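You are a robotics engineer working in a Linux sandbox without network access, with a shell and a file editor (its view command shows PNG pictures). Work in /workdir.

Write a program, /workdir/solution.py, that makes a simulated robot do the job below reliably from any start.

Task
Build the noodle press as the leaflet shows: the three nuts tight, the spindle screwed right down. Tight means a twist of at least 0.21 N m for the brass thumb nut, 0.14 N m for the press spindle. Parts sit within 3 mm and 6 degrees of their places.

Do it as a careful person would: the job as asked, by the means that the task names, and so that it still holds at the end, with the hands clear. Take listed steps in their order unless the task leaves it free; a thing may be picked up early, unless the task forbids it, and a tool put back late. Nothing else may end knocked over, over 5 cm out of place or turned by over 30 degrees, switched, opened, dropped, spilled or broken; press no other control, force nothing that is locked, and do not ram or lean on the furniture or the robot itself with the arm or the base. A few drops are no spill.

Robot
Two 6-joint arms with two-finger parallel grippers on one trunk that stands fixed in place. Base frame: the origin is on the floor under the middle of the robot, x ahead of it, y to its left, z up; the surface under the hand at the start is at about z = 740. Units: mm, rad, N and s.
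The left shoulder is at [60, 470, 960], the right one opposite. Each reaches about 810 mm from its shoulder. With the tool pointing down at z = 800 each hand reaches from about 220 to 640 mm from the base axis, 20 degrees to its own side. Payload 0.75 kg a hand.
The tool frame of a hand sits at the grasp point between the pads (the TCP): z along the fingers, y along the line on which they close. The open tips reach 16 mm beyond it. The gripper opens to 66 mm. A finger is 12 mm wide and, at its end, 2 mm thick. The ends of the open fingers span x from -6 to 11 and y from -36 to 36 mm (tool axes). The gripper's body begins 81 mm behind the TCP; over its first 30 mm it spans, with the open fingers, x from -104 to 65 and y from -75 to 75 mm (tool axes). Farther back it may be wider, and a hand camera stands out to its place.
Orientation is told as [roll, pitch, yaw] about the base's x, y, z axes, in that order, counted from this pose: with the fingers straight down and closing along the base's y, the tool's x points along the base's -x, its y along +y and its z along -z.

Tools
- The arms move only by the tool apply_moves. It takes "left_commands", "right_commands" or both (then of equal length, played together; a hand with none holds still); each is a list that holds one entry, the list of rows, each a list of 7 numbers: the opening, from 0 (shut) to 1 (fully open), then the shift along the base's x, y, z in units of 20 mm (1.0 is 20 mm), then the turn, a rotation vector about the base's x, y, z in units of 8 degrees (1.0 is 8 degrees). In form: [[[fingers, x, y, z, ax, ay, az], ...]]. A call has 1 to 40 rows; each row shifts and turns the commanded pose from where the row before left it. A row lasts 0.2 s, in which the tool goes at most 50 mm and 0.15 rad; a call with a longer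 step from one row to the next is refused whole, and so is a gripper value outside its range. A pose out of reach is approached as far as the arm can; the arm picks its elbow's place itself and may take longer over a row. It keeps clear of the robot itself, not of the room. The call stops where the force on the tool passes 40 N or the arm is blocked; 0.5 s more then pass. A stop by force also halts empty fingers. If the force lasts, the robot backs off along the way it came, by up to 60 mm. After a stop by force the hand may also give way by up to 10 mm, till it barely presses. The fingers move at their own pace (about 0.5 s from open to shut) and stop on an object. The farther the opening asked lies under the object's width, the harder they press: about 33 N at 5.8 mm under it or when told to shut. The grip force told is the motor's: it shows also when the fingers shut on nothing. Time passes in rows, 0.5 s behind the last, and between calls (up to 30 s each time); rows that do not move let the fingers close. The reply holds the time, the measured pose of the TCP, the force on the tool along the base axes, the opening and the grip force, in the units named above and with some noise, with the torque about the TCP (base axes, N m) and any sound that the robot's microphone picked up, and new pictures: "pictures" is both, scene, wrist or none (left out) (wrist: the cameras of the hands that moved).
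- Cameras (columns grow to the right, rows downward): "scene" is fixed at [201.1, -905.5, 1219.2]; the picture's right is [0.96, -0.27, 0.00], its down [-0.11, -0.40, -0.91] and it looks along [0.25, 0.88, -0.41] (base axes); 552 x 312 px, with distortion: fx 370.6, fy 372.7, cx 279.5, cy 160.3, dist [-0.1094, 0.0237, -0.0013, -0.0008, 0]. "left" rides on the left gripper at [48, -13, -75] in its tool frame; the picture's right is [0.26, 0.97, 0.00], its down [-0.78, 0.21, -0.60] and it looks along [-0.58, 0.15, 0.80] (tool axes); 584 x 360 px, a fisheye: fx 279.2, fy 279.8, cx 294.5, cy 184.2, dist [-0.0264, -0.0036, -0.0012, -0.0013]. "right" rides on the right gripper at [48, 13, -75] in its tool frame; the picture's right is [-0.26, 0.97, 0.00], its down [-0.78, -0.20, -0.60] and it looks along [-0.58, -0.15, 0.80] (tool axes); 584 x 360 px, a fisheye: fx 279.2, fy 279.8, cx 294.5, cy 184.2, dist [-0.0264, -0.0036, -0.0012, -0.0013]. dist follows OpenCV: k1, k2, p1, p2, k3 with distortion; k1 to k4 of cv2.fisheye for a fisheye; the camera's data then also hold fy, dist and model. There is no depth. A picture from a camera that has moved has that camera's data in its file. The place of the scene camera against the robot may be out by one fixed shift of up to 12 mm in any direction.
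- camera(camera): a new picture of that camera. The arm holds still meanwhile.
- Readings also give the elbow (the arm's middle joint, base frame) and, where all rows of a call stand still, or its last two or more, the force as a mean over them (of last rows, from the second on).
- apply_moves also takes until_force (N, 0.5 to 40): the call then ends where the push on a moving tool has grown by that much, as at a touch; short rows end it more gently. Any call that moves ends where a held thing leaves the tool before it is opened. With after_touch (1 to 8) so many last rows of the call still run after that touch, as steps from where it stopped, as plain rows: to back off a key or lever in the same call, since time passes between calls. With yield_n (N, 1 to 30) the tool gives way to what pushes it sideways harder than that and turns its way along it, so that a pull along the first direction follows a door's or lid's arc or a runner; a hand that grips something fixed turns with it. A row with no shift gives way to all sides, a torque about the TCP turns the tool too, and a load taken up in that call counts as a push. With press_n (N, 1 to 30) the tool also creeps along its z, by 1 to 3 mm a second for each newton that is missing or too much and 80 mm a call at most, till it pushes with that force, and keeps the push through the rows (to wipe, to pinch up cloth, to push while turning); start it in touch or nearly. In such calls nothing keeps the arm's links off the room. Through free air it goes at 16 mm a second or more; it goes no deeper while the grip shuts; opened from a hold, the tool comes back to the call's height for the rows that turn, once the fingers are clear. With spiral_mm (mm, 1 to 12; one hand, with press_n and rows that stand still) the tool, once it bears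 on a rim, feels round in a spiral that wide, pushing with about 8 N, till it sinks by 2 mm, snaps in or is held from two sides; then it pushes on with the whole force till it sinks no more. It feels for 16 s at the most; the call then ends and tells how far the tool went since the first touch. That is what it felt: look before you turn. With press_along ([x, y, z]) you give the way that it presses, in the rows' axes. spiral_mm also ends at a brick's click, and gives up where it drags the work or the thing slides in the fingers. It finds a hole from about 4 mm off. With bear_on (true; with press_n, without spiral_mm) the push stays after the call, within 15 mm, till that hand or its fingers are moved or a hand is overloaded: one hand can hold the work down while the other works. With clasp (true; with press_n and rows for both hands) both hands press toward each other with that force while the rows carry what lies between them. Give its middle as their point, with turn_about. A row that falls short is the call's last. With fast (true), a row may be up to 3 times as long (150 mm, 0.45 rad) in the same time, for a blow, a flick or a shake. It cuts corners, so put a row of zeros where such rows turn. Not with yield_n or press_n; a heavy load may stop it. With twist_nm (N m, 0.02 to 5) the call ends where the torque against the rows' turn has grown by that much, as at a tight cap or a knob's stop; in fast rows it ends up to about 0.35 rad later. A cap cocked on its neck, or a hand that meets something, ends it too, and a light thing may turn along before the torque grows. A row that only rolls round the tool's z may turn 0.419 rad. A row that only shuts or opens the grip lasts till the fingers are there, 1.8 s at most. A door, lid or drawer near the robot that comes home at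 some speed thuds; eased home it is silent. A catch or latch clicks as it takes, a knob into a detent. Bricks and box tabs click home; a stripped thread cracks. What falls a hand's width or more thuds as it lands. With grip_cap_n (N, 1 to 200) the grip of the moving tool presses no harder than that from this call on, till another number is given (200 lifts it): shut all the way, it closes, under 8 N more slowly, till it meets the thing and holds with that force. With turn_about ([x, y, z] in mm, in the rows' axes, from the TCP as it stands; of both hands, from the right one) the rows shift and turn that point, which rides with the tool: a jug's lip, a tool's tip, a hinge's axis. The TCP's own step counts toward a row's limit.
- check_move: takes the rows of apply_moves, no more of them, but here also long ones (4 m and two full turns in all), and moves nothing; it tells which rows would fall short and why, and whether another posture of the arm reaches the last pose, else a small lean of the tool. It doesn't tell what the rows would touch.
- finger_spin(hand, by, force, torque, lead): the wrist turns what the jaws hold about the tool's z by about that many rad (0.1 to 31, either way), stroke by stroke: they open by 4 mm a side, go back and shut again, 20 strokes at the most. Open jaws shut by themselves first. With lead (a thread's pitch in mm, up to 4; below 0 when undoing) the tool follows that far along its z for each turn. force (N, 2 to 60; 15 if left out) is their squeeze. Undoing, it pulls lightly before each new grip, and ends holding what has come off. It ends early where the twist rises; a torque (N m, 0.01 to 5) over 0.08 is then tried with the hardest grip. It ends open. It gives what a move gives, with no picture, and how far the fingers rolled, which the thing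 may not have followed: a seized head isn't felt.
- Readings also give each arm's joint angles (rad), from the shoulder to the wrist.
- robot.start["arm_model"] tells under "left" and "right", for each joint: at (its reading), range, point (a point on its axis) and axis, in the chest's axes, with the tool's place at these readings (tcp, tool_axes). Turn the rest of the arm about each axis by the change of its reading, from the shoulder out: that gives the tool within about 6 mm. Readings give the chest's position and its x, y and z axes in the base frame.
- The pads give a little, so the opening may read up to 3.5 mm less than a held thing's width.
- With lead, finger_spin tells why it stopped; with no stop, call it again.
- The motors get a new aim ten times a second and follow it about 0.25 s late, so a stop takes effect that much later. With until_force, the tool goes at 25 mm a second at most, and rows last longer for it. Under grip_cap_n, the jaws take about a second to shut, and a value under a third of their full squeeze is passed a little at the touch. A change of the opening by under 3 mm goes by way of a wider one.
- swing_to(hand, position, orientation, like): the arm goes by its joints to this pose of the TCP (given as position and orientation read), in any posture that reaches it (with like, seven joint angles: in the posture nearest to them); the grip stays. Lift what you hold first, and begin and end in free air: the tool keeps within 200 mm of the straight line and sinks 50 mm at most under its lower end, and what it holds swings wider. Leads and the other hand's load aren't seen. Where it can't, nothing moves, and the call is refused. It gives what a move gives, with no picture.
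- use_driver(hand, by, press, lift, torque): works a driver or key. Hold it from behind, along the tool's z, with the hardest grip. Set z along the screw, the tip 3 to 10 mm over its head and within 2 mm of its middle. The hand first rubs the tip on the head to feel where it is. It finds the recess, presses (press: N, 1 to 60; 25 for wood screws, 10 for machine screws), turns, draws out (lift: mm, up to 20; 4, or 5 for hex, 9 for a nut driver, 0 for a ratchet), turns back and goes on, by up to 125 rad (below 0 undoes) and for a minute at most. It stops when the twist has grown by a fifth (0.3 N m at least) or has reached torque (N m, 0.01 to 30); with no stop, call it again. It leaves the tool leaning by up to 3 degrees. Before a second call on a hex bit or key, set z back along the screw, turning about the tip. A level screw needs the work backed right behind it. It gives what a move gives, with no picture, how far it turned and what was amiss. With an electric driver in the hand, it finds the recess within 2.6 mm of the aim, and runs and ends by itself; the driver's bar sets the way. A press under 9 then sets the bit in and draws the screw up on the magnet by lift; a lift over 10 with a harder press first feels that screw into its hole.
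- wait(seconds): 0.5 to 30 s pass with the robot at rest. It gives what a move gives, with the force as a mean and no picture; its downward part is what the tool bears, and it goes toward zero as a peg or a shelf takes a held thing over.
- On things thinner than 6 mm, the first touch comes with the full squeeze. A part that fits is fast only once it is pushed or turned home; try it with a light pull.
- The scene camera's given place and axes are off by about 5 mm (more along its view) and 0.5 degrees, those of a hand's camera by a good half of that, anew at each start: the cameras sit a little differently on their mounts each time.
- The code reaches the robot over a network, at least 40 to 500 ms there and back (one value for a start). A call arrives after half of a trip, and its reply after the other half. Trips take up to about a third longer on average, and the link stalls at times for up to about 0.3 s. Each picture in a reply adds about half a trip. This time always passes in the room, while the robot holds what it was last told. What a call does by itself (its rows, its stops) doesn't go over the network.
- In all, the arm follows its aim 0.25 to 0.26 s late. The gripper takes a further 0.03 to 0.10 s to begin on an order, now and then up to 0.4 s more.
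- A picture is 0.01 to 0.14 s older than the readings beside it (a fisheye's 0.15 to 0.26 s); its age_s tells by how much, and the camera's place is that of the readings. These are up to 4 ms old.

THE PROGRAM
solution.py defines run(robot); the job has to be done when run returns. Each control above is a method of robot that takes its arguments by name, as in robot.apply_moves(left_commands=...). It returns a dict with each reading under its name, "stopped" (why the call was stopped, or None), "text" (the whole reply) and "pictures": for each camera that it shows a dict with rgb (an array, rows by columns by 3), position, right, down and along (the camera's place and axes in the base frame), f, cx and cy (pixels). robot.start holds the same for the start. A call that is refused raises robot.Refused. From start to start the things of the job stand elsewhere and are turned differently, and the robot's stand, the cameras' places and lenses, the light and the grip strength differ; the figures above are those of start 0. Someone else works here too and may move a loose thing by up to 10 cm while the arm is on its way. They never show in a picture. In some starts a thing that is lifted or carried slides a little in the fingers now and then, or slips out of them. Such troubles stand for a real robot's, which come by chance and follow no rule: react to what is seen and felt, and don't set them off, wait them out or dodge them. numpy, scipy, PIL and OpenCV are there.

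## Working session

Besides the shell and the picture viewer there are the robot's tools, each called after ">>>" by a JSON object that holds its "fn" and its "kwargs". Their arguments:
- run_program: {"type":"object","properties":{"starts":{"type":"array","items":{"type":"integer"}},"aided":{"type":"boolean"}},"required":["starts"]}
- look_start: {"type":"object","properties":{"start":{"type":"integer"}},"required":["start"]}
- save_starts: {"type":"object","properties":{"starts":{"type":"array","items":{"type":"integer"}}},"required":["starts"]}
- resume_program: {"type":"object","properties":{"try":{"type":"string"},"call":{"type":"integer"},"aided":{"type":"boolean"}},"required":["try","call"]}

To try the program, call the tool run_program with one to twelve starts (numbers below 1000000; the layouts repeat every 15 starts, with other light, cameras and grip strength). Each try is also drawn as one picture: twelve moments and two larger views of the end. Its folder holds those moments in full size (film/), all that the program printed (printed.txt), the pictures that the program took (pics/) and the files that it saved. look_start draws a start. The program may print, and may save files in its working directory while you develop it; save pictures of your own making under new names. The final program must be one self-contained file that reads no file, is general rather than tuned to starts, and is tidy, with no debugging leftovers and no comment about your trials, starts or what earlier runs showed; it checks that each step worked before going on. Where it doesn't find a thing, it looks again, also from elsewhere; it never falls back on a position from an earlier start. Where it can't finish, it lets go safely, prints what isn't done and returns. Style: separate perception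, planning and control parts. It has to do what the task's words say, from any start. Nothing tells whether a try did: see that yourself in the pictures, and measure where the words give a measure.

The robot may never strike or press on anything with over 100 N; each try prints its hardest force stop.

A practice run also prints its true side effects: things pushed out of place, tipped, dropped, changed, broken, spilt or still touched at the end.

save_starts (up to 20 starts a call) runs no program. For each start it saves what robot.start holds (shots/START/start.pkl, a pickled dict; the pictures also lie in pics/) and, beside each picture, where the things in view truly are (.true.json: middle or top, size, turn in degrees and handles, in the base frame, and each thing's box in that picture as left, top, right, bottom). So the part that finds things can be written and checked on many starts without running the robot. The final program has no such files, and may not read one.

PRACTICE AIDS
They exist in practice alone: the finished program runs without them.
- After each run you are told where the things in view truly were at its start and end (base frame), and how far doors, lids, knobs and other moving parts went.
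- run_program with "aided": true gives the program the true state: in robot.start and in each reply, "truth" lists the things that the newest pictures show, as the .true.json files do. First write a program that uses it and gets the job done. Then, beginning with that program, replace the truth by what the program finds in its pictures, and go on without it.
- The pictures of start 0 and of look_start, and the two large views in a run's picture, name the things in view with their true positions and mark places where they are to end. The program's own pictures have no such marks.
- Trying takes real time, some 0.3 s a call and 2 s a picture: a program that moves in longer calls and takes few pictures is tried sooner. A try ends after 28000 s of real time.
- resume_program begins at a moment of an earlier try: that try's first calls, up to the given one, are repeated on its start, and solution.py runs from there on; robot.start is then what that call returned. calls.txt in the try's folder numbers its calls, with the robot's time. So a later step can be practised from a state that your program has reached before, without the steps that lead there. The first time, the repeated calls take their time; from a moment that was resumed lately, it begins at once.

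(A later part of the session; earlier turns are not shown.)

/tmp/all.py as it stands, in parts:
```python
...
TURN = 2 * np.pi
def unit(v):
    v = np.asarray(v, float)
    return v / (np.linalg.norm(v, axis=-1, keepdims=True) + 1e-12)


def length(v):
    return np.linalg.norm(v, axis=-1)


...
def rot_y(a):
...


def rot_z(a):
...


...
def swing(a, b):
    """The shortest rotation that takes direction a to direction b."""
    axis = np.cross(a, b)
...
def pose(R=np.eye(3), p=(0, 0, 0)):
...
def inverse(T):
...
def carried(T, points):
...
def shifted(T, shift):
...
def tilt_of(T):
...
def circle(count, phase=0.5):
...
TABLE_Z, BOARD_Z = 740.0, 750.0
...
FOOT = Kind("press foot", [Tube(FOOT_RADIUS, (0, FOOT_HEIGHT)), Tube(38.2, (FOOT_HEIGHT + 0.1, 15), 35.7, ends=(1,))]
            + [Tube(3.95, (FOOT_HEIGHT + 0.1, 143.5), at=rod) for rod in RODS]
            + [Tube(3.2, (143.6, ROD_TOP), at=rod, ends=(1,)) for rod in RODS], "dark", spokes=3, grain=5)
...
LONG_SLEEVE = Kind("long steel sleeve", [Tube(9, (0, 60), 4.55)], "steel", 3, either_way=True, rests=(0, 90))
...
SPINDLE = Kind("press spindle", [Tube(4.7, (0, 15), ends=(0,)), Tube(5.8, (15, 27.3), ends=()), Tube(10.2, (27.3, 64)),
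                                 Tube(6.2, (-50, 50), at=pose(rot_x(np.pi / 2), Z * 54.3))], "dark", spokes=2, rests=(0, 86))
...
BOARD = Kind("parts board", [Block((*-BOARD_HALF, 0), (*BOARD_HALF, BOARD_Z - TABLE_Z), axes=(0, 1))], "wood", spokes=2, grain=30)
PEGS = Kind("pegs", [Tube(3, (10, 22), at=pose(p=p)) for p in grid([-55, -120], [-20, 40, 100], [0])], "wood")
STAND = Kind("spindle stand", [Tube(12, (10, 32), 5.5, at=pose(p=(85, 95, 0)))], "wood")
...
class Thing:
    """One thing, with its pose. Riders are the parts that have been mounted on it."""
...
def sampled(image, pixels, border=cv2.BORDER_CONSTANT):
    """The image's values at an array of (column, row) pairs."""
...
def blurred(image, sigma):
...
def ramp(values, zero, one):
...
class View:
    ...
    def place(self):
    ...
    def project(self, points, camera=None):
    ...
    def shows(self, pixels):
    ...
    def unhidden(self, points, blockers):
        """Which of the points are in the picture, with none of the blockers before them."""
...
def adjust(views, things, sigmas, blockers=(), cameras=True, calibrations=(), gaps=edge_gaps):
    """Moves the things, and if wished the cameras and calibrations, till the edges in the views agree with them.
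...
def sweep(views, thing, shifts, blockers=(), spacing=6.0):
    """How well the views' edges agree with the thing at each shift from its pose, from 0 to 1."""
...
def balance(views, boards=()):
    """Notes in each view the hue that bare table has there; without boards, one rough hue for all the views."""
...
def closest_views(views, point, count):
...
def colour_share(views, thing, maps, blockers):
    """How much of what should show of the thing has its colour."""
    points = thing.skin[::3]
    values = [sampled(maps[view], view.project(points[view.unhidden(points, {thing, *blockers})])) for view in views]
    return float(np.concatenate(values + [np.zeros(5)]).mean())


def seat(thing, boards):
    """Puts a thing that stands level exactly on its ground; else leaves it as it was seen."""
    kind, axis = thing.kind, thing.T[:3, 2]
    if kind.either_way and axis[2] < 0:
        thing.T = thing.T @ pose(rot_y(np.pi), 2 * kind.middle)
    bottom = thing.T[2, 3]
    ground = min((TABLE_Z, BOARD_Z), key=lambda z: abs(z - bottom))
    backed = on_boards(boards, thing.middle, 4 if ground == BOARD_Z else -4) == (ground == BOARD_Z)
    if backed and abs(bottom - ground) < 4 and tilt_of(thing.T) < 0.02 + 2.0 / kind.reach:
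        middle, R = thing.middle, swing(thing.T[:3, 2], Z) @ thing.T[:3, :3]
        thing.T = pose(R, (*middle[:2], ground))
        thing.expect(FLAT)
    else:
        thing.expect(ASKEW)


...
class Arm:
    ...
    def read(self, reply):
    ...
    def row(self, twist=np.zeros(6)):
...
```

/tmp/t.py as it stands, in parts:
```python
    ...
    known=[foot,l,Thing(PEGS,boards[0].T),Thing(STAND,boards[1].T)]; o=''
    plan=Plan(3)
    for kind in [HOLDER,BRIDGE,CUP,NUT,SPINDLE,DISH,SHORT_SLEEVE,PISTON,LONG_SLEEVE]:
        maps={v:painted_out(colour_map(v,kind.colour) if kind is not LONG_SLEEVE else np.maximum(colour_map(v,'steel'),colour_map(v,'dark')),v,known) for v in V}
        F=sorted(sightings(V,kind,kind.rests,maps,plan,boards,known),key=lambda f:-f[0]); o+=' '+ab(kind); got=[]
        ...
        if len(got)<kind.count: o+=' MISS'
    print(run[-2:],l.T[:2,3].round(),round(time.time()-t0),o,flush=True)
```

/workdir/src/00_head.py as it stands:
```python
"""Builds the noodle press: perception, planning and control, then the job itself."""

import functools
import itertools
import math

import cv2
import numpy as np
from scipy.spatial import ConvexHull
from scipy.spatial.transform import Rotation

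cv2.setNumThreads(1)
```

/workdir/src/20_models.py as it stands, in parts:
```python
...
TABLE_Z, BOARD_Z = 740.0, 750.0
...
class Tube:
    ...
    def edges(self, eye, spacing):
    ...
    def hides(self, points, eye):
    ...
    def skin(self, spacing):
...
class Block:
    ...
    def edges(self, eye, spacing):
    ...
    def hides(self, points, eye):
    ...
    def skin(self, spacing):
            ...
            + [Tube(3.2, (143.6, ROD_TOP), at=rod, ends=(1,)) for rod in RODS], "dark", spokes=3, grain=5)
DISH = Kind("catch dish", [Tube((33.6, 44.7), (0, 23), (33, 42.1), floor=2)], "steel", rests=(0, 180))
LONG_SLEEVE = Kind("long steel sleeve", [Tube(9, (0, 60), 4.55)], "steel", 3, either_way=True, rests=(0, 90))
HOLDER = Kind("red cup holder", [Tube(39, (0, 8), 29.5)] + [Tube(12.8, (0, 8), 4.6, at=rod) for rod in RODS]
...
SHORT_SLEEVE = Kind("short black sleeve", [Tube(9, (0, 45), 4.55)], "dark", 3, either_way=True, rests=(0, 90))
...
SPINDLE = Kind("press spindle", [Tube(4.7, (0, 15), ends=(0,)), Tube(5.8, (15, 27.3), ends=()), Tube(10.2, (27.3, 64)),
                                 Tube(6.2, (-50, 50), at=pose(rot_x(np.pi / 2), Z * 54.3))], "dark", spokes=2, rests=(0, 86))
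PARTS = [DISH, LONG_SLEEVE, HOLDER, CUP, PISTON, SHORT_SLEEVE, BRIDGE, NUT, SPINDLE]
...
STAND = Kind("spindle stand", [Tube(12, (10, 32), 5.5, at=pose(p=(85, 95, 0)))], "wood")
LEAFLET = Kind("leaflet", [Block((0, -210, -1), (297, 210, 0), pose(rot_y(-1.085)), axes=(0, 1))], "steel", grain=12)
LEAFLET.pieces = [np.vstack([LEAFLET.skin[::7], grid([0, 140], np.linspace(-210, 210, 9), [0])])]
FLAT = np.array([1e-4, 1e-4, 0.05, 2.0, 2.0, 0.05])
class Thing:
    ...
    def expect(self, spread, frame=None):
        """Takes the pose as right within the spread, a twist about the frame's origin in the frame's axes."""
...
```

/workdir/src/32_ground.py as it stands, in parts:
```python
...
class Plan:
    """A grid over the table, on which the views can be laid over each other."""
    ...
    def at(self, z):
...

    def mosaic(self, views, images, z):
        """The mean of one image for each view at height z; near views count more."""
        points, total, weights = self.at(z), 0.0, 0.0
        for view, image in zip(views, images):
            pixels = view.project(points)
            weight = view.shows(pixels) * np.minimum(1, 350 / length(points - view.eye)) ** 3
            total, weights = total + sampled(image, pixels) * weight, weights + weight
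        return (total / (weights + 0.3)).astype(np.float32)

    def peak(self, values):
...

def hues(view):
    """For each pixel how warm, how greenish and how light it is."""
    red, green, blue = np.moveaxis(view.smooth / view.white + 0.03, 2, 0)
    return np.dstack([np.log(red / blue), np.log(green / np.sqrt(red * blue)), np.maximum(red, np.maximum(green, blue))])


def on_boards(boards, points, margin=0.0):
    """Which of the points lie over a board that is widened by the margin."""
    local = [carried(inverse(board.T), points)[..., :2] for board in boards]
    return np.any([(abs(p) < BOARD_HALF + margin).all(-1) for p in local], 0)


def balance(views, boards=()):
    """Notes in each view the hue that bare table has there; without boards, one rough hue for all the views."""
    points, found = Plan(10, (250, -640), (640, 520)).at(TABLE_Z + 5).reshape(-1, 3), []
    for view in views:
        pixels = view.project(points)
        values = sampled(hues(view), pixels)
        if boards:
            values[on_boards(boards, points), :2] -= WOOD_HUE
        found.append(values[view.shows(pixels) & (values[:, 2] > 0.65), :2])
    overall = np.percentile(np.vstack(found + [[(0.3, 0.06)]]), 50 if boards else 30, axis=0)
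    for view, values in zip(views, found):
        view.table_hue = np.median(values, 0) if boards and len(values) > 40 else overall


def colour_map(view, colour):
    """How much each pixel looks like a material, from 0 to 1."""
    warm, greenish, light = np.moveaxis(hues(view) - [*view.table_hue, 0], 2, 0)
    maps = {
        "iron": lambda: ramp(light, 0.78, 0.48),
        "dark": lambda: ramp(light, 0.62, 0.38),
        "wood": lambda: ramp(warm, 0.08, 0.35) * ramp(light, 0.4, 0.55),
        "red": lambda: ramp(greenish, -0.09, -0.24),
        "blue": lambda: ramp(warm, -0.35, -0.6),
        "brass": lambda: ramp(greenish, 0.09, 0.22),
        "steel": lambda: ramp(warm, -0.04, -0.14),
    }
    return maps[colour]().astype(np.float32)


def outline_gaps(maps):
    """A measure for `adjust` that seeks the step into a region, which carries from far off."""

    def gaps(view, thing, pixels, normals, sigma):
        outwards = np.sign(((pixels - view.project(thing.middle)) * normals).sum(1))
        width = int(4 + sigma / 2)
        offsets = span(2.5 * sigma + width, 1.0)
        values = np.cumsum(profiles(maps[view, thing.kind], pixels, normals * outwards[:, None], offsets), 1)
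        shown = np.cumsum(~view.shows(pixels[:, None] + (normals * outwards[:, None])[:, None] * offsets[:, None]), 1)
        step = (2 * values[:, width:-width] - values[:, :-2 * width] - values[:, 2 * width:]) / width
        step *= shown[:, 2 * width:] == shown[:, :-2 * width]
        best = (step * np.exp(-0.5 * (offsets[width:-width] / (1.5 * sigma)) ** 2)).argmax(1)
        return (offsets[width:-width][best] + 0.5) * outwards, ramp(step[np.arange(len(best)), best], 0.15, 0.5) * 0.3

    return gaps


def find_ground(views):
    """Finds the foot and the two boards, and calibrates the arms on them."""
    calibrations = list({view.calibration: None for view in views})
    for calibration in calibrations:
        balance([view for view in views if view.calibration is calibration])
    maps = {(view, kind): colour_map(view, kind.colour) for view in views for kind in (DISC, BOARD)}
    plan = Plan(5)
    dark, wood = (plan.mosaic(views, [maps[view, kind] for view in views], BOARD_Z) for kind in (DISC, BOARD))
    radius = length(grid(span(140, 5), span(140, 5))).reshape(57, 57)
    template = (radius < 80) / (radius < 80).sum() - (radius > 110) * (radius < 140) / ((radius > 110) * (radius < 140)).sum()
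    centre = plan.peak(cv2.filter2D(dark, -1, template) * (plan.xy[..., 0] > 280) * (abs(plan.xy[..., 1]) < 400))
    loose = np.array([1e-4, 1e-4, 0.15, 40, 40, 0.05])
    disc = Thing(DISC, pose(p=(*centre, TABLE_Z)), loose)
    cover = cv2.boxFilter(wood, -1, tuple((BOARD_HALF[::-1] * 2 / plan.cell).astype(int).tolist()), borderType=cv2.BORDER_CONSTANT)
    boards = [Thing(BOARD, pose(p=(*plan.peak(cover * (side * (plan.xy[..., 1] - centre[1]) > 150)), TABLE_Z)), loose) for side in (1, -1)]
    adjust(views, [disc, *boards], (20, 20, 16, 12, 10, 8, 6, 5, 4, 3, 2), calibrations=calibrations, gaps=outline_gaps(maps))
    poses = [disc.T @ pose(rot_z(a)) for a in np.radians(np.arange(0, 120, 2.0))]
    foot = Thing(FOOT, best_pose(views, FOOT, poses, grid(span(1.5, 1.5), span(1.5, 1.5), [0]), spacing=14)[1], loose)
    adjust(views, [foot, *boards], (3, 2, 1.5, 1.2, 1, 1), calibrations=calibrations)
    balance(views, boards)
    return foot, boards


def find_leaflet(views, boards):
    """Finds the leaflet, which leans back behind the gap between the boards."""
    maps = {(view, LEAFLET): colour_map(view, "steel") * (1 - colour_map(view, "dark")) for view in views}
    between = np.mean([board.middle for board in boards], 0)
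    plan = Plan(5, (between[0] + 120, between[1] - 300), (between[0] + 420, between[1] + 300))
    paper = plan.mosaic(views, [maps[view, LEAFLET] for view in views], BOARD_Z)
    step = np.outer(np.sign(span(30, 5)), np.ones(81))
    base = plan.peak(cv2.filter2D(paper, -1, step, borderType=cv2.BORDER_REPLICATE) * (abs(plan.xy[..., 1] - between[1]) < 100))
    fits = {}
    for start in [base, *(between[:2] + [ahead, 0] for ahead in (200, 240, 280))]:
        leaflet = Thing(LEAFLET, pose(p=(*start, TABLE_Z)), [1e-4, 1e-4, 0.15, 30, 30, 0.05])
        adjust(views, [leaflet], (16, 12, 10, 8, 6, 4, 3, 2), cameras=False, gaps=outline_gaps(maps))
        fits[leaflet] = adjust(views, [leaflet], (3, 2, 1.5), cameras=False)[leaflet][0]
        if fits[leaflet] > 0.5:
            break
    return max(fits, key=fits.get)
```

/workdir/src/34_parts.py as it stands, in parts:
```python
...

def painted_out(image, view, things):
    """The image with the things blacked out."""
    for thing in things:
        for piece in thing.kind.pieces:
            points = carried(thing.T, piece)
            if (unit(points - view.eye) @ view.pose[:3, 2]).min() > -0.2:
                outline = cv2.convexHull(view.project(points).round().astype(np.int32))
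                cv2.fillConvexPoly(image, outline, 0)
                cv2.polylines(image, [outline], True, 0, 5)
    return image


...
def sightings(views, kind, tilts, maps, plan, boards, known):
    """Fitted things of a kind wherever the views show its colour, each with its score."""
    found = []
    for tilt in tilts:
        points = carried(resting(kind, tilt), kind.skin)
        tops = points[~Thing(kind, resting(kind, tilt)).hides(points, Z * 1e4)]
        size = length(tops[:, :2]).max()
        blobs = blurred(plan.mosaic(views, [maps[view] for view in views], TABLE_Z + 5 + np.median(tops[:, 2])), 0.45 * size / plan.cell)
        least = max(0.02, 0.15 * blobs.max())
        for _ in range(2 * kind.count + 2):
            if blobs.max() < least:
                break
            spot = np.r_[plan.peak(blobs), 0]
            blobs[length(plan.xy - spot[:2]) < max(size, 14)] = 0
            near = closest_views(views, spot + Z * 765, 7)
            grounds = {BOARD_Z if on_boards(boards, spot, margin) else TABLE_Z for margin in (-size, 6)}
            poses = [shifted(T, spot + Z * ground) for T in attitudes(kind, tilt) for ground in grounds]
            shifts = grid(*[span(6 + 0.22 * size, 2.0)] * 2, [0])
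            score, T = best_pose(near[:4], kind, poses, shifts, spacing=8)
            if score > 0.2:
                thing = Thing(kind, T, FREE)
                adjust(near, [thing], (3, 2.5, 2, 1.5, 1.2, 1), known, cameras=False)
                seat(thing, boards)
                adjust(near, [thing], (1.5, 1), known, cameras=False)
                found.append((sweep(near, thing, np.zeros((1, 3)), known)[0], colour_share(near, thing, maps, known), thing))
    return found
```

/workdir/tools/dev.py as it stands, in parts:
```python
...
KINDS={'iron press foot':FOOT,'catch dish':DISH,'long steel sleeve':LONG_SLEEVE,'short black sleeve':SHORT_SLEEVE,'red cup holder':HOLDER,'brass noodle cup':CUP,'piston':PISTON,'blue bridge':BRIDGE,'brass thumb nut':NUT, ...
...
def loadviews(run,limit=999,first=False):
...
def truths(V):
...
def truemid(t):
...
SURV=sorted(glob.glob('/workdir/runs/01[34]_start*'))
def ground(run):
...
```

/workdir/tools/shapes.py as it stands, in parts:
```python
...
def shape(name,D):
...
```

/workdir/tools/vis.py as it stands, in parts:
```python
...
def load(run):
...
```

View /workdir/view/a.png

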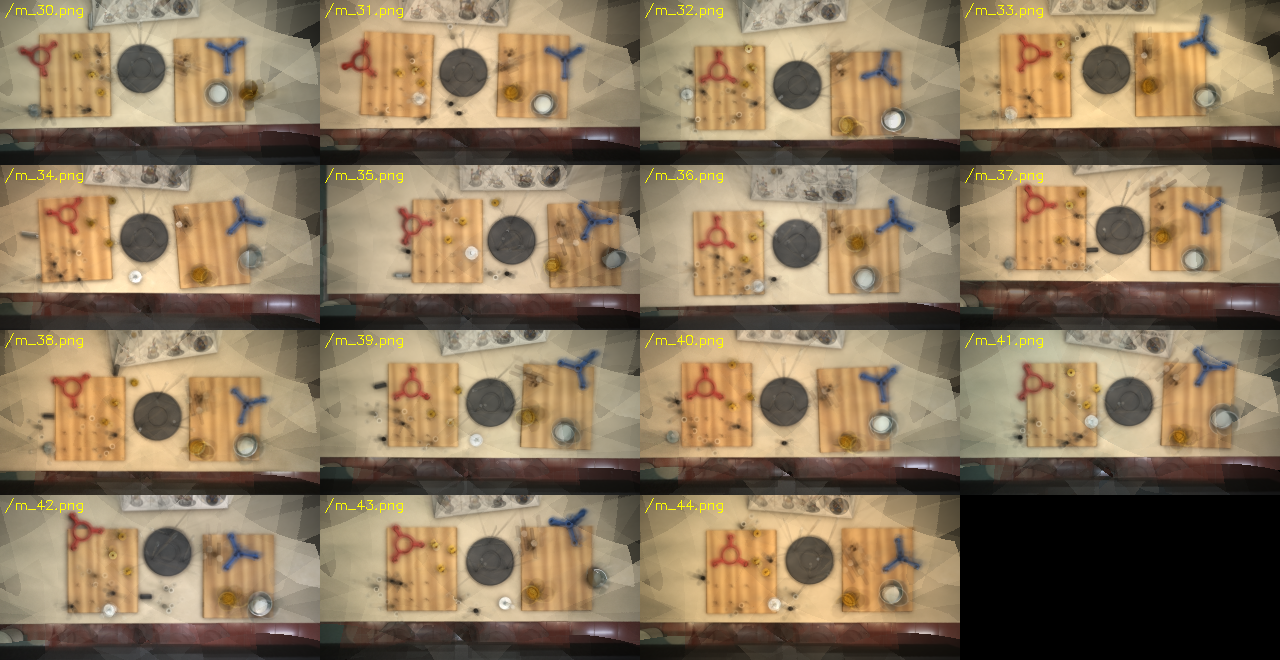

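```bash
cd /workdir; export OPENBLAS_NUM_THREADS=1; python - <<'E'
s=open('src/32_ground.py').read()
s=s.replace('''    def mosaic(self, views, images, z):
        """The mean of one image for each view at height z; near views count more."""
        points, total, weights = self.at(z), 0.0, 0.0
        for view, image in zip(views, images):
            pixels = view.project(points)
            weight = view.shows(pixels) * np.minimum(1, 350 / length(points - view.eye)) ** 3
''','''    def mosaic(self, views, images, z, edge=-np.inf):
        """The mean of one image for each view at height z; near views count more, looks past the table's edge not."""
        points, total, weights = self.at(z), 0.0, 0.0
        for view, image in zip(views, images):
            pixels = view.project(points)
            landing = view.eye[0] + (points[..., 0] - view.eye[0]) * (view.eye[2] - TABLE_Z) / max(view.eye[2] - z, 1)
            weight = view.shows(pixels) * (landing > edge) * np.minimum(1, 350 / length(points - view.eye)) ** 3
''')
s=s.replace('''def find_leaflet(''','''def find_table_edge(views):
    """The x at which the table begins."""
    plan = Plan(3, (110, -500), (340, 450))
    light = np.median(plan.mosaic(views, [ramp(hues(view)[..., 2], 0.4, 0.7) for view in views], TABLE_Z), 1)
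    return plan.xy[2 + np.argmax(light[4:] - light[:-4]), 0, 0]


def find_leaflet(''')
open('src/32_ground.py','w').write(s)
s=open('src/34_parts.py').read()
s=s.replace("TABLE_Z + 5 + np.median(tops[:, 2])), 0.45","TABLE_Z + 5 + np.median(tops[:, 2]), plan.xy[0, 0, 0] + 10), 0.45")
open('src/34_parts.py','w').write(s)
s=open('/tmp/t.py').read()
s=s.replace("plan=Plan(3)","plan=Plan(3,(find_table_edge(V),-700))").replace("l.T[:2,3].round()","plan.xy[0,0,0]")
open('/tmp/t.py','w').write(s)
E
(python /tmp/t.py 0 > /tmp/o0 2>&1 &  python /tmp/t.py 1 > /tmp/o1 2>&1; wait); cat /tmp/o0 /tmp/o1
```

```text
30 248.0 23  hol 71/75 bri [78/66] [69/67] MISS cup [38/75] MISS nut 72/69 67/65 MISS spi MISS dis 81/86 [44/77t178:0] S 72/61 65/66 61/52 pis MISS L [42/89] [37/90] [36/92] [35/93] [34/93] MISS
32 197.0 23  hol 73/72 bri 74/62 [68/64t179:0] cup 69/81 [36/61t174:0] nut 71/65 69/62 58/44 spi MISS dis 75/82 [49/87t174:0] S 74/49 69/62 67/62 pis 54/53 L MISS
34 245.0 20  hol 70/73 bri 68/68 [64/69t179:0] cup 67/89 nut 68/61 64/62 [55/52t11:19] [42/51t3:19] MISS spi MISS dis [38/55t6:17] MISS S 70/48 70/46 68/50 pis 64/75 L MISS
36 194.0 19  hol 72/73 bri 68/64 [63/67] cup 68/87 nut 71/56 68/65 67/46 [33/59t84:0] spi MISS dis 76/80 [39/79t178:0] S 74/48 72/43 68/44 pis 60/57 L MISS
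38 191.0 21  hol 71/70 bri 74/63 [66/64] cup 69/76 nut 71/52 68/64 66/66 spi MISS dis 76/79 [44/79t176:0] S 73/44 47/49 MISS pis MISS L MISS
40 248.0 19  hol 72/73 bri 72/67 [67/68] cup 65/82 [39/80t109:0] nut 69/68 65/58 61/53 [36/60t78:0] [36/65t81:0] spi MISS dis 78/83 [43/77] S 77/48 68/38 59/50 pis 41/58 L MISS
42 158.0 18  hol MISS bri 73/62 [69/67] cup 69/91 nut 62/60 62/65 59/59 spi MISS dis 66/75 [43/82] S 72/50 71/58 MISS pis 65/69 L MISS
44 248.0 18  hol 72/70 bri 71/62 [59/64] cup 73/85 nut 69/73 66/62 61/60 spi MISS dis 79/75 [45/76t178:0] S 76/45 72/41 70/57 pis 68/67 L MISS
31 245.0 17  hol 55/62 bri 73/65 [65/65] cup 72/88 [34/82t107:0] nut 72/67 68/58 68/67 spi MISS dis 83/88 [49/78t177:0] S 75/49 73/47 72/36 pis 73/55 L MISS
33 245.0 21  hol 74/70 bri 70/68 [66/70] cup 71/85 [35/78t108:0] nut 74/70 68/61 64/51 spi MISS dis 74/82 [40/81] S 75/51 71/55 64/52 pis 53/58 L MISS
35 242.0 17  hol 71/77 bri 69/63 [60/64] cup 73/86 nut 68/67 67/66 63/39 [33/36t79:0] spi MISS dis MISS S 77/52 72/59 62/57 pis MISS L MISS
37 290.0 21  hol 75/72 bri 73/62 [67/65] cup 74/89 nut 63/48 62/58 59/55 spi MISS dis 82/84 [40/79] S 76/51 63/43 59/44 pis MISS L MISS
39 248.0 20  hol 74/70 bri 69/66 [61/66] cup 75/86 nut 72/67 70/58 69/54 spi MISS dis 77/74 [42/74t177:0] 28/58 S 76/55 72/58 60/60 pis 62/75 L 68/16 64/14 MISS
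41 248.0 23  hol 74/76 bri 69/64 [63/66] cup 73/89 [33/83t106:0] nut 70/68 69/62 63/60 spi MISS dis 72/82 [44/79] [33/62t173:0] S 75/55 75/66 71/57 pis 67/65 L MISS
43 254.0 19  hol 75/74 bri 59/64 [51/67t173:9] cup 76/90 nut 74/68 71/58 71/68 [44/63t7:0] spi MISS dis MISS S 74/55 73/52 72/61 pis 73/77 L MISS
```

```bash
cd /workdir; export OPENBLAS_NUM_THREADS=1; cat > /tmp/t2.py <<'E'
exec(open('/workdir/tools/dev.py').read())
rows=[]
for run in SURV[1:15:3]:
    V,C,foot,boards=ground(run); T=truths(V); row=[]
    for t in T:
        if KINDS.get(t['name']) in (LONG_SLEEVE,SPINDLE):
            for v in closest_views(V,truemid(t),4)[::3][:2]:
                p=v.project(truemid(t)); row.append(cv2.resize(cv2.getRectSubPix(v.rgb[...,::-1].copy(),(80,80),tuple(map(float,p))),None,fx=2,fy=2,interpolation=cv2.INTER_CUBIC))
    row+= [np.zeros((160,160,3),np.uint8)]*8
    rows.append(np.hstack(row[:8]))
cv2.imwrite('view/a.png',np.vstack(rows))
E
python /tmp/t2.py
```

```text
(no output)
```

View /workdir/view/a.png

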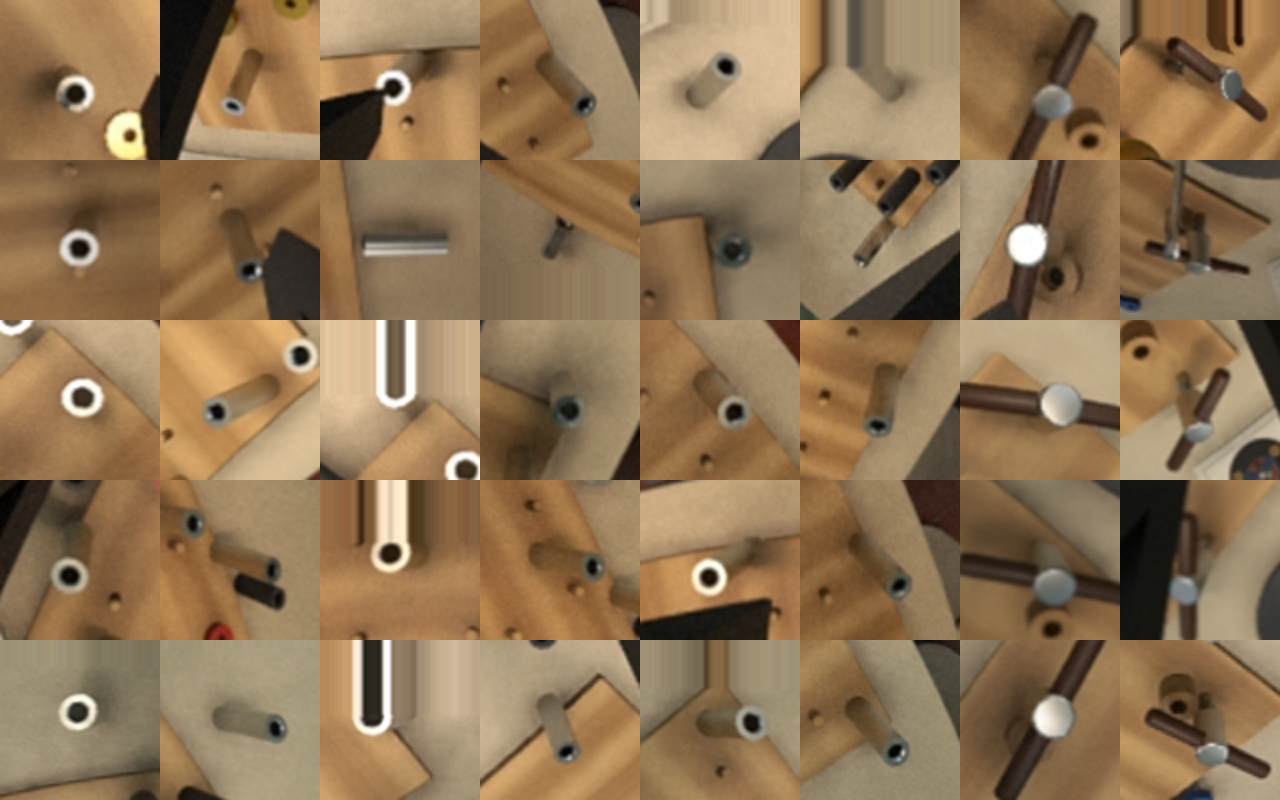

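```bash
cd /workdir; export OPENBLAS_NUM_THREADS=1; python - <<'E'
s=open('src/32_ground.py').read()
s=s.replace('''    light = np.median(plan.mosaic(views, [ramp(hues(view)[..., 2], 0.4, 0.7) for view in views], TABLE_Z), 1)
    return plan.xy[2 + np.argmax(light[4:] - light[:-4]), 0, 0]
''','''    light = np.median(plan.mosaic(views, [ramp(hues(view)[..., 2], 0.4, 0.7) for view in views], TABLE_Z), 1)
    return plan.xy[np.max(np.flatnonzero(light < 0.5 * light[-10:].mean()), initial=0), 0, 0]
''')
s=s.replace('''        "steel": lambda: ramp(warm, -0.04, -0.14),
''','''        "paper": lambda: ramp(warm, -0.04, -0.14) * ramp(light, 0.38, 0.62),
        "steel": lambda: ramp(blurred(length(view.grain), 1.0), 0.25, 0.8),
''')
s=s.replace('''colour_map(view, "steel") * (1 - colour_map(view, "dark"))''','colour_map(view, LEAFLET.colour)')
open('src/32_ground.py','w').write(s)
s=open('src/20_models.py').read()
s=s.replace('''axes=(0, 1))], "steel", grain=12)''','''axes=(0, 1))], "paper", grain=12)''')
open('src/20_models.py','w').write(s)
s=open('src/34_parts.py').read()
s=s.replace('''        blobs = blurred(plan.mosaic(views, [maps[view] for view in views], TABLE_Z + 5 + np.median(tops[:, 2]), plan.xy[0, 0, 0] + 10), 0.45 * size / plan.cell)
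''','''        mosaic = plan.mosaic(views, [maps[view] for view in views], TABLE_Z + 5 + np.median(tops[:, 2]), plan.xy[0, 0, 0] + 10)
        blobs = blurred(mosaic, 0.5 * size / plan.cell) - 0.8 * blurred(mosaic, 1.1 * size / plan.cell)
''').replace("least = max(0.02, 0.15 * blobs.max())","least = max(0.005, 0.15 * blobs.max())")
s=s.replace('''    """The image with the things blacked out."""
    for thing in things:
''','''    """The image with the things and the boards' edges blacked out."""
    for board in boards:
        for pixel in view.project(view.edges(board, spacing=1.0)[0]).round().astype(int).tolist():
            cv2.circle(image, pixel, 4, 0, -1)
    for thing in things:
''').replace("def painted_out(image, view, things):","def painted_out(image, view, things, boards=()):")
open('src/34_parts.py','w').write(s)
s=open('/tmp/t.py').read()
s=s.replace("painted_out(colour_map(v,kind.colour) if kind is not LONG_SLEEVE else np.maximum(colour_map(v,'steel'),colour_map(v,'dark')),v,known)","painted_out(colour_map(v,kind.colour),v,known,boards if kind.colour=='steel' else ())").replace("SPINDLE,DISH,SHORT_SLEEVE","DISH,SHORT_SLEEVE,SPINDLE")
open('/tmp/t.py','w').write(s)
E
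(python /tmp/t.py 0 > /tmp/o0 2>&1 &  python /tmp/t.py 1 > /tmp/o1 2>&1; wait); cat /tmp/o0 /tmp/o1
```

```text
30 245.0 23  hol 71/75 bri [78/66] [69/67] MISS cup [38/75] MISS nut 72/69 68/65 67/65 dis MISS S 72/61 65/66 61/52 spi MISS pis MISS L [42/76] [35/79] MISS
32 194.0 22  hol 73/72 bri 74/62 [68/64t179:0] cup 69/81 [36/61t174:0] nut 71/65 69/62 58/44 dis [49/52] MISS S 74/49 69/62 67/62 spi MISS pis 54/59 L MISS
34 239.0 22  hol 70/73 bri 68/68 [63/69t179:0] cup 67/89 nut 68/61 64/62 [55/52t11:19] [42/51t3:19] MISS dis MISS S 70/48 70/46 68/50 spi MISS pis 65/74 L 46/61 44/72 MISS
36 197.0 22  hol 72/73 bri 68/64 [63/67] cup 68/87 nut 71/56 68/65 67/46 [33/59t84:0] dis MISS S 74/48 72/43 68/44 spi 58/13 pis 61/54 L MISS
38 188.0 24  hol 71/70 bri 74/63 [66/64] cup 69/76 nut 71/52 68/64 66/66 dis [41/54t6:0] [34/52t176:0] MISS S 73/44 47/49 MISS spi 64/13 pis MISS L MISS
40 218.0 21  hol 72/73 bri 72/67 [67/68] cup 65/82 [37/81t109:0] nut 69/68 64/53 61/53 [36/60t78:0] [36/65t81:0] dis MISS S 77/48 68/38 59/50 spi MISS pis MISS L MISS
42 203.0 23  hol 70/77 bri 73/62 [69/67] cup 69/91 nut 62/60 62/65 59/59 dis MISS S 72/50 71/58 65/55 spi MISS pis MISS L MISS
44 242.0 25  hol 72/70 bri 71/62 [59/64] cup 73/85 nut 69/73 66/62 61/60 dis [42/56] 35/55 S 76/45 72/41 70/57 spi 67/18 pis MISS L 60/73 MISS
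31 242.0 24  hol 55/62 bri 73/65 [65/65] cup 72/88 [34/82t107:0] nut 72/67 68/58 68/67 dis MISS S 75/49 73/46 72/36 spi MISS pis MISS L MISS
33 242.0 23  hol 74/70 bri 70/68 [66/70] cup 71/85 [35/78t108:0] nut 74/70 68/61 64/51 dis MISS S 75/51 71/55 64/52 spi MISS pis MISS L 43/64 MISS
35 239.0 19  hol 71/77 bri 69/63 [60/64] cup 73/86 nut 68/67 67/66 63/39 [33/36t79:0] dis MISS S 77/52 72/59 62/57 spi MISS pis MISS L 54/78 MISS
37 287.0 24  hol 75/72 bri 73/62 [67/65] cup 74/89 nut 63/48 62/58 59/55 dis MISS S 76/51 63/43 59/44 spi 59/12 pis MISS L MISS
39 242.0 23  hol 74/70 bri 69/66 [61/66] cup 74/85 nut 72/67 70/58 69/54 dis [33/57] MISS S 76/55 72/58 60/60 spi 18/19 pis MISS L MISS
41 245.0 24  hol 74/76 bri 69/64 [63/66] cup 73/89 [33/83t106:0] nut 70/68 69/62 63/60 dis MISS S 76/56 75/66 71/57 spi MISS pis 67/58 L MISS
43 248.0 26  hol 75/74 bri 59/64 [50/67t173:9] cup 76/90 nut 74/68 71/58 71/68 [44/63t7:0] dis MISS S 74/55 72/61 72/53 spi 38/17 pis 72/72 L 67/68 MISS
```

```bash
cd /workdir; export OPENBLAS_NUM_THREADS=1; cat >> tools/dev.py <<'E'
def cached(run):
    f='/tmp/g_%s.pk'%os.path.basename(run)
    if not os.path.exists(f):
        V,C,foot,boards=ground(run); l=find_leaflet(V,boards)
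        pickle.dump(({h:vars(C[h]) for h in C},[v.twist for v in V],[t.T for t in [foot,l,*boards]]),open(f,'wb'))
    c,tw,Ts=pickle.load(open(f,'rb')); V,C=loadviews(run,16)
    for h in C: vars(C[h]).update(c[h])
    for v,t in zip(V,tw): v.twist=t; v.place()
    foot,l,*boards=[Thing(k,T) for k,T in zip([FOOT,LEAFLET,BOARD,BOARD],Ts)]
    balance(V,boards); return V,C,foot,boards,l
E
cat > /tmp/t2.py <<'E'
exec(open('/workdir/tools/dev.py').read())
V,C,foot,boards,l=cached(SURV[1]); T=truths(V)
known=[foot,l,Thing(PEGS,boards[0].T),Thing(STAND,boards[1].T)]
plan=Plan(3,(find_table_edge(V),-700)); ims=[]
for col,z,size in (('dark',803,50),('steel',805,9),('steel',747,45)):
    m=plan.mosaic(V,[painted_out(colour_map(v,col),v,known,boards if col=='steel' else ()) for v in V],z,plan.xy[0,0,0]+10)
    b=blurred(m,.5*size/3)-.8*blurred(m,1.1*size/3)
    ims.append(np.hstack([(m*255)[::-1,::-1],(b/b.max()*255).clip(0,255)[::-1,::-1]]).astype(np.uint8))
cv2.imwrite('view/a.png',cv2.resize(np.vstack(ims),None,fx=1.5,fy=1.5))
E
python /tmp/t2.py
```

```text
(no output)
```

View /workdir/view/a.png

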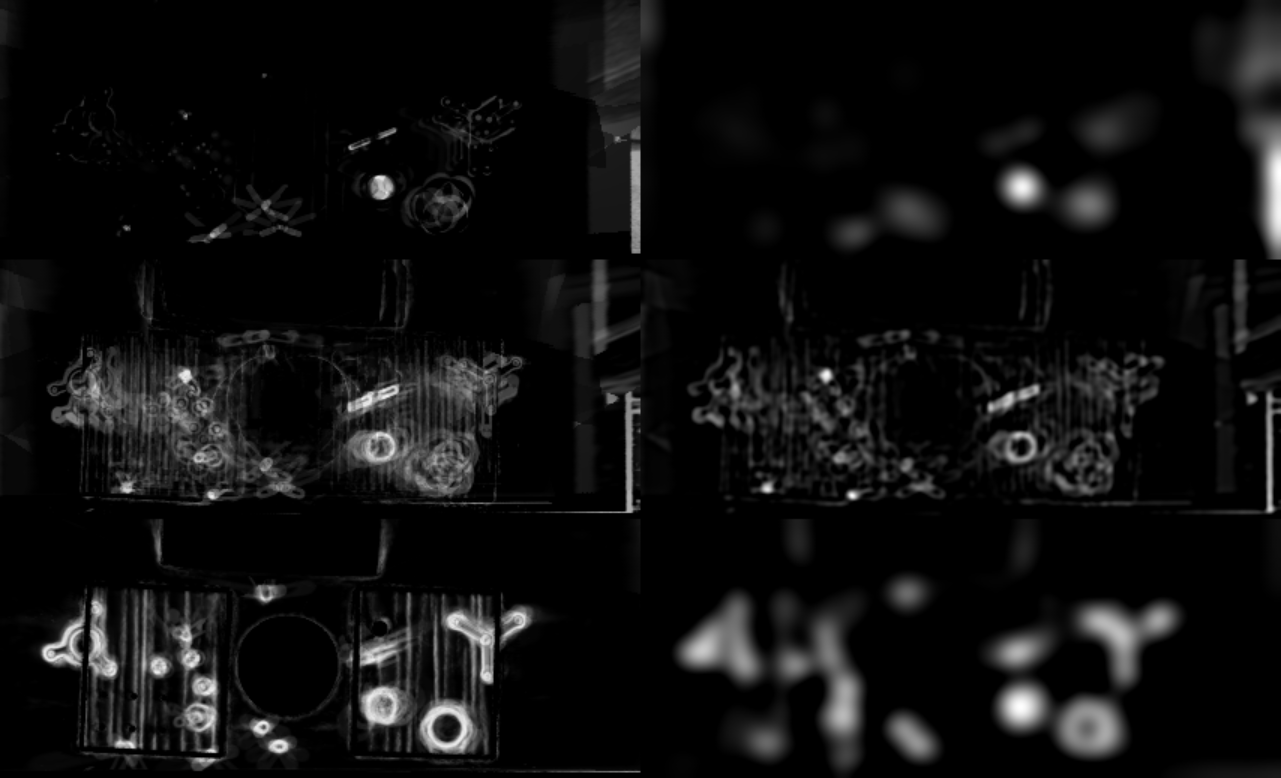

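```bash
cd /workdir; export OPENBLAS_NUM_THREADS=1; cat > src/34_parts.py <<'E'


# ======================================================================================
# Perception: finding the loose parts
# ======================================================================================

FREE = np.array([0.15, 0.15, 0.15, 5.0, 5.0, 4.0])
ASKEW = np.array([0.04, 0.04, 0.04, 2.0, 2.0, 1.0])
CLEARLY_SEEN = 0.42


class Relief:
    """The views' edges laid over each other at each height, in which a shape is sought at all places at once."""

    RISE, MARGIN = 10 / 3, 45

    def __init__(self, views, plan):
        self.views, self.plan, self.layers = views, plan, {}

    def layer(self, level):
        if level not in self.layers:
            points, total, weights = self.plan.at(TABLE_Z + level * self.RISE), 0.0, 0.0
            for view in self.views:
                pixels = view.project(points)
                along_x, along_y = np.gradient(pixels @ [1, 1j])
                weight = view.shows(pixels) * np.minimum(1, 300 / length(points - view.eye)) ** 4
                total = total + sampled(view.grain, pixels) @ [1, -1j] * np.exp(2j * np.angle(along_x + 1j * along_y)) * weight
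                weights = weights + weight
            field = np.pad(total / (weights + 0.1), self.MARGIN)
            self.layers[level] = field.real.astype(np.float32), field.imag.astype(np.float32)
        return self.layers[level]

    def match(self, kind, T):
        """For each place, how well the edges agree with the outline from above of a kind posed about the origin."""
        above = carried(inverse(T), Z * 1e5)
        points, tangents = kind.edges(above, 2.5 + kind.reach / 9)
        seen = ~kind.hides(points, above)
        points, turns = carried(T, points[seen]), -(unit(tangents[seen] @ T[:2, :3].T) @ [1, 1j]) ** 2
        cells = np.round((points - Z * TABLE_Z) / [self.plan.cell, self.plan.cell, self.RISE]).astype(int) + [self.MARGIN, self.MARGIN, 0]
        rows, columns = self.plan.xy.shape[:2]
        total = np.zeros((rows, columns), np.float32)
        for (i, j, level), turn in zip(cells, turns):
            for field, weight in zip(self.layer(level), (turn.real, turn.imag)):
                cv2.scaleAdd(field[i:i + rows, j:j + columns], weight, total, total)
        return total / (len(points) + 2)


def resting(kind, R):
    """The pose of a turned kind with its middle over the origin and its lowest point at height 0."""
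    return pose(R, np.r_[-(R @ kind.middle)[:2], -(kind.hull @ R[2]).min() - 0.1])


def attitudes(kind, tilt):
    """The ways in which a kind can face at a tilt given in degrees."""
    step, sine = 9.0 / kind.reach, abs(math.sin(math.radians(tilt)))
    period = np.pi if kind.either_way and tilt == 90 else TURN
    yaws = np.linspace(0, period, int(period * min(1, 1.5 * sine) / step) + 1, endpoint=False)
    spins = np.arange(0, TURN / kind.spokes, step) if kind.spokes and sine < 0.9 else [0.0]
    return [resting(kind, rot_z(yaw) @ rot_y(math.radians(tilt)) @ rot_z(spin)) for yaw in yaws for spin in spins]


def likely_poses(relief, kind, tilts, boards, known):
    """The poses at which a kind matches best, apart from each other and from the known things."""
    plan = relief.plan
    poses = [shifted(T, Z * ground) for tilt in tilts for T in attitudes(kind, tilt) for ground in (TABLE_Z, BOARD_Z)[:1 + (tilt in kind.rests)]]
    barred = {False: on_boards(boards, plan.at(0), -kind.reach - 5), True: ~on_boards(boards, plan.at(0), 8)}
    best, which = np.zeros(plan.xy.shape[:2]), np.zeros(plan.xy.shape[:2], int)
    for index, T in enumerate(poses):
        score = relief.match(kind, T) * ~barred[carried(T, kind.hull)[:, 2].min() > TABLE_Z + 5]
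        which[score > best] = index
        best = np.maximum(best, score)
    for thing in known:
        if thing.kind is not FOOT:
            taken = np.zeros(best.shape, bool)
            cells = np.round((thing.skin[:, :2] - plan.xy[0, 0]) / plan.cell).astype(int)
            taken[tuple(np.clip(cells, 0, np.subtract(best.shape, 1)).T)] = True
            best[cv2.dilate(taken.view(np.uint8), np.ones((5, 5), np.uint8)) > 0] = 0
    for _ in range(2 * kind.count + 2):
        spot = plan.peak(best)
        if best.max() > 0.1:
            yield shifted(poses[which.flat[best.argmax()]], (*spot, 0))
        best[length(plan.xy - spot) < 12] = 0


def closest_views(views, point, count):
    showing = [view for view in views if view.shows(view.project(point))]
    return sorted(showing, key=lambda view: length(point - view.eye))[:count]


def colour_share(views, thing, blockers):
    """How much of what should show of the thing has its colour."""
    points, values = thing.skin[::3], [np.zeros(5)]
    for view in views:
        pixels = view.project(points[view.unhidden(points, {thing, *blockers})])
        values.append(likeness(sampled(view.smooth, pixels), view, thing.kind.colour))
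    return float(np.concatenate(values).mean())


def seat(thing, boards):
    """Puts a thing that stands level exactly on its ground; else leaves it as it was seen."""
    kind, axis = thing.kind, thing.T[:3, 2]
    if kind.either_way and axis[2] < 0:
        thing.T = thing.T @ pose(rot_y(np.pi), 2 * kind.middle)
    bottom = thing.T[2, 3]
    ground = min((TABLE_Z, BOARD_Z), key=lambda z: abs(z - bottom))
    backed = on_boards(boards, thing.middle, 4 if ground == BOARD_Z else -4) == (ground == BOARD_Z)
    if backed and abs(bottom - ground) < 4 and tilt_of(thing.T) < 0.02 + 2.0 / kind.reach:
        middle, R = thing.middle, swing(thing.T[:3, 2], Z) @ thing.T[:3, :3]
        thing.T = pose(R, (*middle[:2], ground))
        thing.expect(FLAT)
    else:
        thing.expect(ASKEW)


def evidence(views, thing, blockers):
    """How surely the views show the thing where it is thought to be, from 0 to 1."""
    edges = sweep(views, thing, np.zeros((1, 3)), blockers)[0]
    return edges * ramp(colour_share(views, thing, blockers), 0.0, 0.3)


def sighting(views, kind, T, boards, known):
    """A thing fitted from a rough pose, and the evidence for it."""
    thing = Thing(kind, T, FREE)
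    near = closest_views(views, thing.middle, 7)
    adjust(near, [thing], (3, 2.5, 2, 1.5, 1.2, 1), known, cameras=False)
    seat(thing, boards)
    adjust(near, [thing], (1.5, 1), known, cameras=False)
    sunk = ground_under(boards, thing.skin) - thing.skin[:, 2]
    return evidence(near, thing, known) * ramp(sunk.max(), 12, 4), thing


def ground_under(boards, points):
    return np.where(on_boards(boards, points, -3), BOARD_Z, TABLE_Z)


def overlap(a, b):
    """Whether two things would lie in each other."""
    if length(a.middle - b.middle) > a.kind.reach + b.kind.reach:
        return False
    return any((cKDTree(p.skin).query(q.skin, distance_upper_bound=3.0)[0] < 3.0).mean() > 0.15 for p, q in ((a, b), (b, a)))


def find_parts(views, wanted, plan, boards, known):
    """Finds as many as it can of the wanted kinds, first as they usually rest, then at any tilt."""
    relief, found, wanted = Relief(views, plan), [], list(wanted)
    candidates = []
    for askew, least in ((False, 0.6), (True, CLEARLY_SEEN)):
        for kind in dict.fromkeys(wanted):
            odd = (9, 18) if kind.spokes else range(15, 90 if kind.either_way else 180, 15)
            for tilts in [odd] if askew else [[tilt] for tilt in kind.rests]:
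                poses = likely_poses(relief, kind, tilts, boards, known + found)
                candidates += [sighting(views, kind, T, boards, known + found) for T in poses]
        for score, thing in sorted(candidates, key=lambda candidate: -candidate[0]):
            if score > least and thing.kind in wanted and not any(overlap(thing, other) for other in known + found):
                wanted.remove(thing.kind)
                found.append(thing)
                thing.score = score
    find_parts.candidates = candidates
    return found
E
python - <<'E'
s=open('src/00_head.py').read()
s=s.replace("import ConvexHull","import ConvexHull, cKDTree"); open('src/00_head.py','w').write(s)
s=open('src/32_ground.py').read()
a=s.index('def hues(view)'); b=s.index('def on_boards')
s=s[:a]+'''def hues(colours, view):
    """How warm, how greenish and how light each of a view's colours is."""
    red, green, blue = np.moveaxis(colours / view.white + 0.03, -1, 0)
    return np.stack([np.log(red / blue), np.log(green / np.sqrt(red * blue)), np.maximum(red, np.maximum(green, blue))], -1)


'''+s[b:]
s=s.replace("values = sampled(hues(view), pixels)","values = hues(sampled(view.smooth, pixels), view)")
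a=s.index('def colour_map'); b=s.index('def outline_gaps')
s=s[:a]+'''def likeness(colours, view, material):
    """How much each of a view's colours looks like a material, from 0 to 1."""
    warm, greenish, light = np.moveaxis(hues(colours, view) - [*view.table_hue, 0], -1, 0)
    tests = {
        "iron": lambda: ramp(light, 0.78, 0.48),
        "dark": lambda: ramp(light, 0.62, 0.38),
        "wood": lambda: ramp(warm, 0.08, 0.35) * ramp(light, 0.4, 0.55),
        "red": lambda: ramp(greenish, -0.09, -0.24),
        "blue": lambda: ramp(warm, -0.35, -0.6),
        "brass": lambda: ramp(greenish, 0.09, 0.22),
        "paper": lambda: ramp(warm, -0.04, -0.14) * ramp(light, 0.38, 0.62),
        "mirror": lambda: np.ones_like(light),
    }
    return tests[material]().astype(np.float32)


'''+s[b:]
s=s.replace("colour_map(view, kind.colour)","likeness(view.smooth, view, kind.colour)").replace("colour_map(view, LEAFLET.colour)","likeness(view.smooth, view, LEAFLET.colour)").replace("hues(view)[..., 2]","hues(view.smooth, view)[..., 2]")
s=s.replace('''    def mosaic(self, views, images, z, edge=-np.inf):
        """The mean of one image for each view at height z; near views count more, looks past the table's edge not."""''','''    def mosaic(self, views, images, z):
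        """The mean of one image for each view at height z; near views count more."""''')
s=s.replace('''            landing = view.eye[0] + (points[..., 0] - view.eye[0]) * (view.eye[2] - TABLE_Z) / max(view.eye[2] - z, 1)
''','').replace(" * (landing > edge)","")
open('src/32_ground.py','w').write(s)
s=open('src/20_models.py').read()
s=s.replace('"steel", rests','"mirror", rests').replace('], "steel", 3','], "mirror", 3').replace('"dark", spokes=2','"mirror", spokes=2')
open('src/20_models.py','w').write(s)
E
cat > /tmp/t.py <<'E'
exec(open('/workdir/tools/dev.py').read())
ab=lambda k:k.name.split()[-1][:3] if 'sleeve' not in k.name else k.name[0].upper()
for run in SURV[int(sys.argv[1])::int(sys.argv[2])]:
    V,C,foot,boards,l=cached(run); t0=time.time(); T=truths(V)
    known=[foot,l,Thing(PEGS,boards[0].T),Thing(STAND,boards[1].T)]; o=''
    mid=(boards[0].middle+boards[1].middle)/2
    plan=Plan(2.5,(find_table_edge(V),mid[1]-560),(760,mid[1]+560))
    W=[k for k in PARTS for _ in range(k.count)]
    F=find_parts(V,W,plan,boards,known)
    def err(th):
        e,t=min([(length(truemid(t)-th.middle),t) for t in T if KINDS.get(t['name']) is th.kind],key=lambda d:d[0]); return e,t
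    for k in PARTS:
        o+=' '+ab(k)
        for th in F:
            if th.kind is k:
                e,t=err(th); ok=e<14 and abs(t['tilt']-np.degrees(tilt_of(th.T)))<4
                o+=' %d'%(th.score*100)+('' if ok else '!(e%d t%d:%d)'%(e,np.degrees(tilt_of(th.T)),t['tilt']))
        if sum(th.kind is k for th in F)<k.count: o+=' MISS'
    bad=sorted([(round(s*100),ab(th.kind)) for s,th in find_parts.candidates if err(th)[0]>14 and not any(overlap(th,f) for f in F+known)])[::-1][:2]
    print(run[-2:],round(time.time()-t0),o,'| false',bad,flush=True)
E
(timeout 500 python /tmp/t.py 0 2 > /tmp/o0 2>&1 &  timeout 500 python /tmp/t.py 1 2 > /tmp/o1 2>&1; wait); cat /tmp/o0 /tmp/o1
```

```text
30 27  dis 81 L 63 59 MISS hol 73 cup 56 pis MISS S 72 65 58 bri 78 nut 72 69 65 spi 54 | false [(24, 'pis'), (22, 'L')]
32 22  dis 75 L 71 68 55 hol 73 cup 69 pis 51 S 74 69 67 bri 74 nut 71 69 59 spi 60 | false [(20, 'L'), (17, 'pis')]
34 28  dis 57 L 63 46 44 hol 70 cup 68 pis 65 S 70 70 68 bri 68 nut 68 67 57 spi 46 | false [(26, 'dis'), (19, 'dis')]
36 23  dis 76 L 62 60 52 hol 72 cup 69 pis 60 S 73 72 68 bri 68 nut 71 69 67 spi 57 | false [(17, 'pis'), (16, 'pis')]
38 23  dis 76 L 68 67 56 hol 71 cup 69 pis 44 S 73 50 49!(e2 t84:90) bri 74 nut 71 68 68 spi 63 | false [(24, 'pis'), (13, 'pis')]
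40 23  dis 79 L 61 60 58 hol 72 cup 65 pis MISS S 77 69 61 bri 72 nut 69 64 61 spi 53 | false [(24, 'pis'), (22, 'pis')]
42 23  dis 65 L 66 66 63 hol 70 cup 69 pis 65 S 71 69 65 bri 73 nut 62 62 59 spi MISS | false [(16, 'spi'), (14, 'spi')]
44 17  dis 79 L 65 60 59 hol 72 cup 73 pis 68 S 75 72 70 bri 67 nut 69 66 61 spi 67 | false [(22, 'pis'), (15, 'pis')]
31 22  dis 83 L 67 60 58 hol 71 cup 71 pis 72 S 76 73 72 bri 72 nut 72 68 67 spi 56 | false [(18, 'pis'), (18, 'pis')]
33 22  dis 74 L 55 51 42 hol 75 cup 71 pis 52 S 75 71 64 bri 74 nut 74 68 64 spi MISS | false [(23, 'pis'), (17, 'spi')]
35 27  dis 64 L 65 64 55 hol 71 cup 73 pis 64 S 77 69 61 bri 68 nut 68 67 63 spi 58 | false [(29, 'L'), (23, 'pis')]
37 21  dis 82 L 63 62 61 hol 75 cup 73 pis 47 S 76 64 60 bri 75 nut 63 62 59 spi 60 | false [(24, 'pis'), (13, 'pis')]
39 23  dis 77 L 68 68 64 hol 74 cup 75 pis 62 S 74 72 61 bri 69 nut 71 70 68 spi 59 | false [(24, 'pis'), (19, 'pis')]
41 22  dis 72 L 69 63 58 hol 74 cup 72 pis 67 S 76 75 72 bri 69 nut 70 70 62 spi 58 | false [(23, 'bri'), (18, 'pis')]
43 30  dis 51 L 67 61 59 hol 75 cup 76 pis 72 S 74 74 71 bri 64 nut 73 72 70 spi 58 | false [(27, 'dis'), (26, 'dis')]
```

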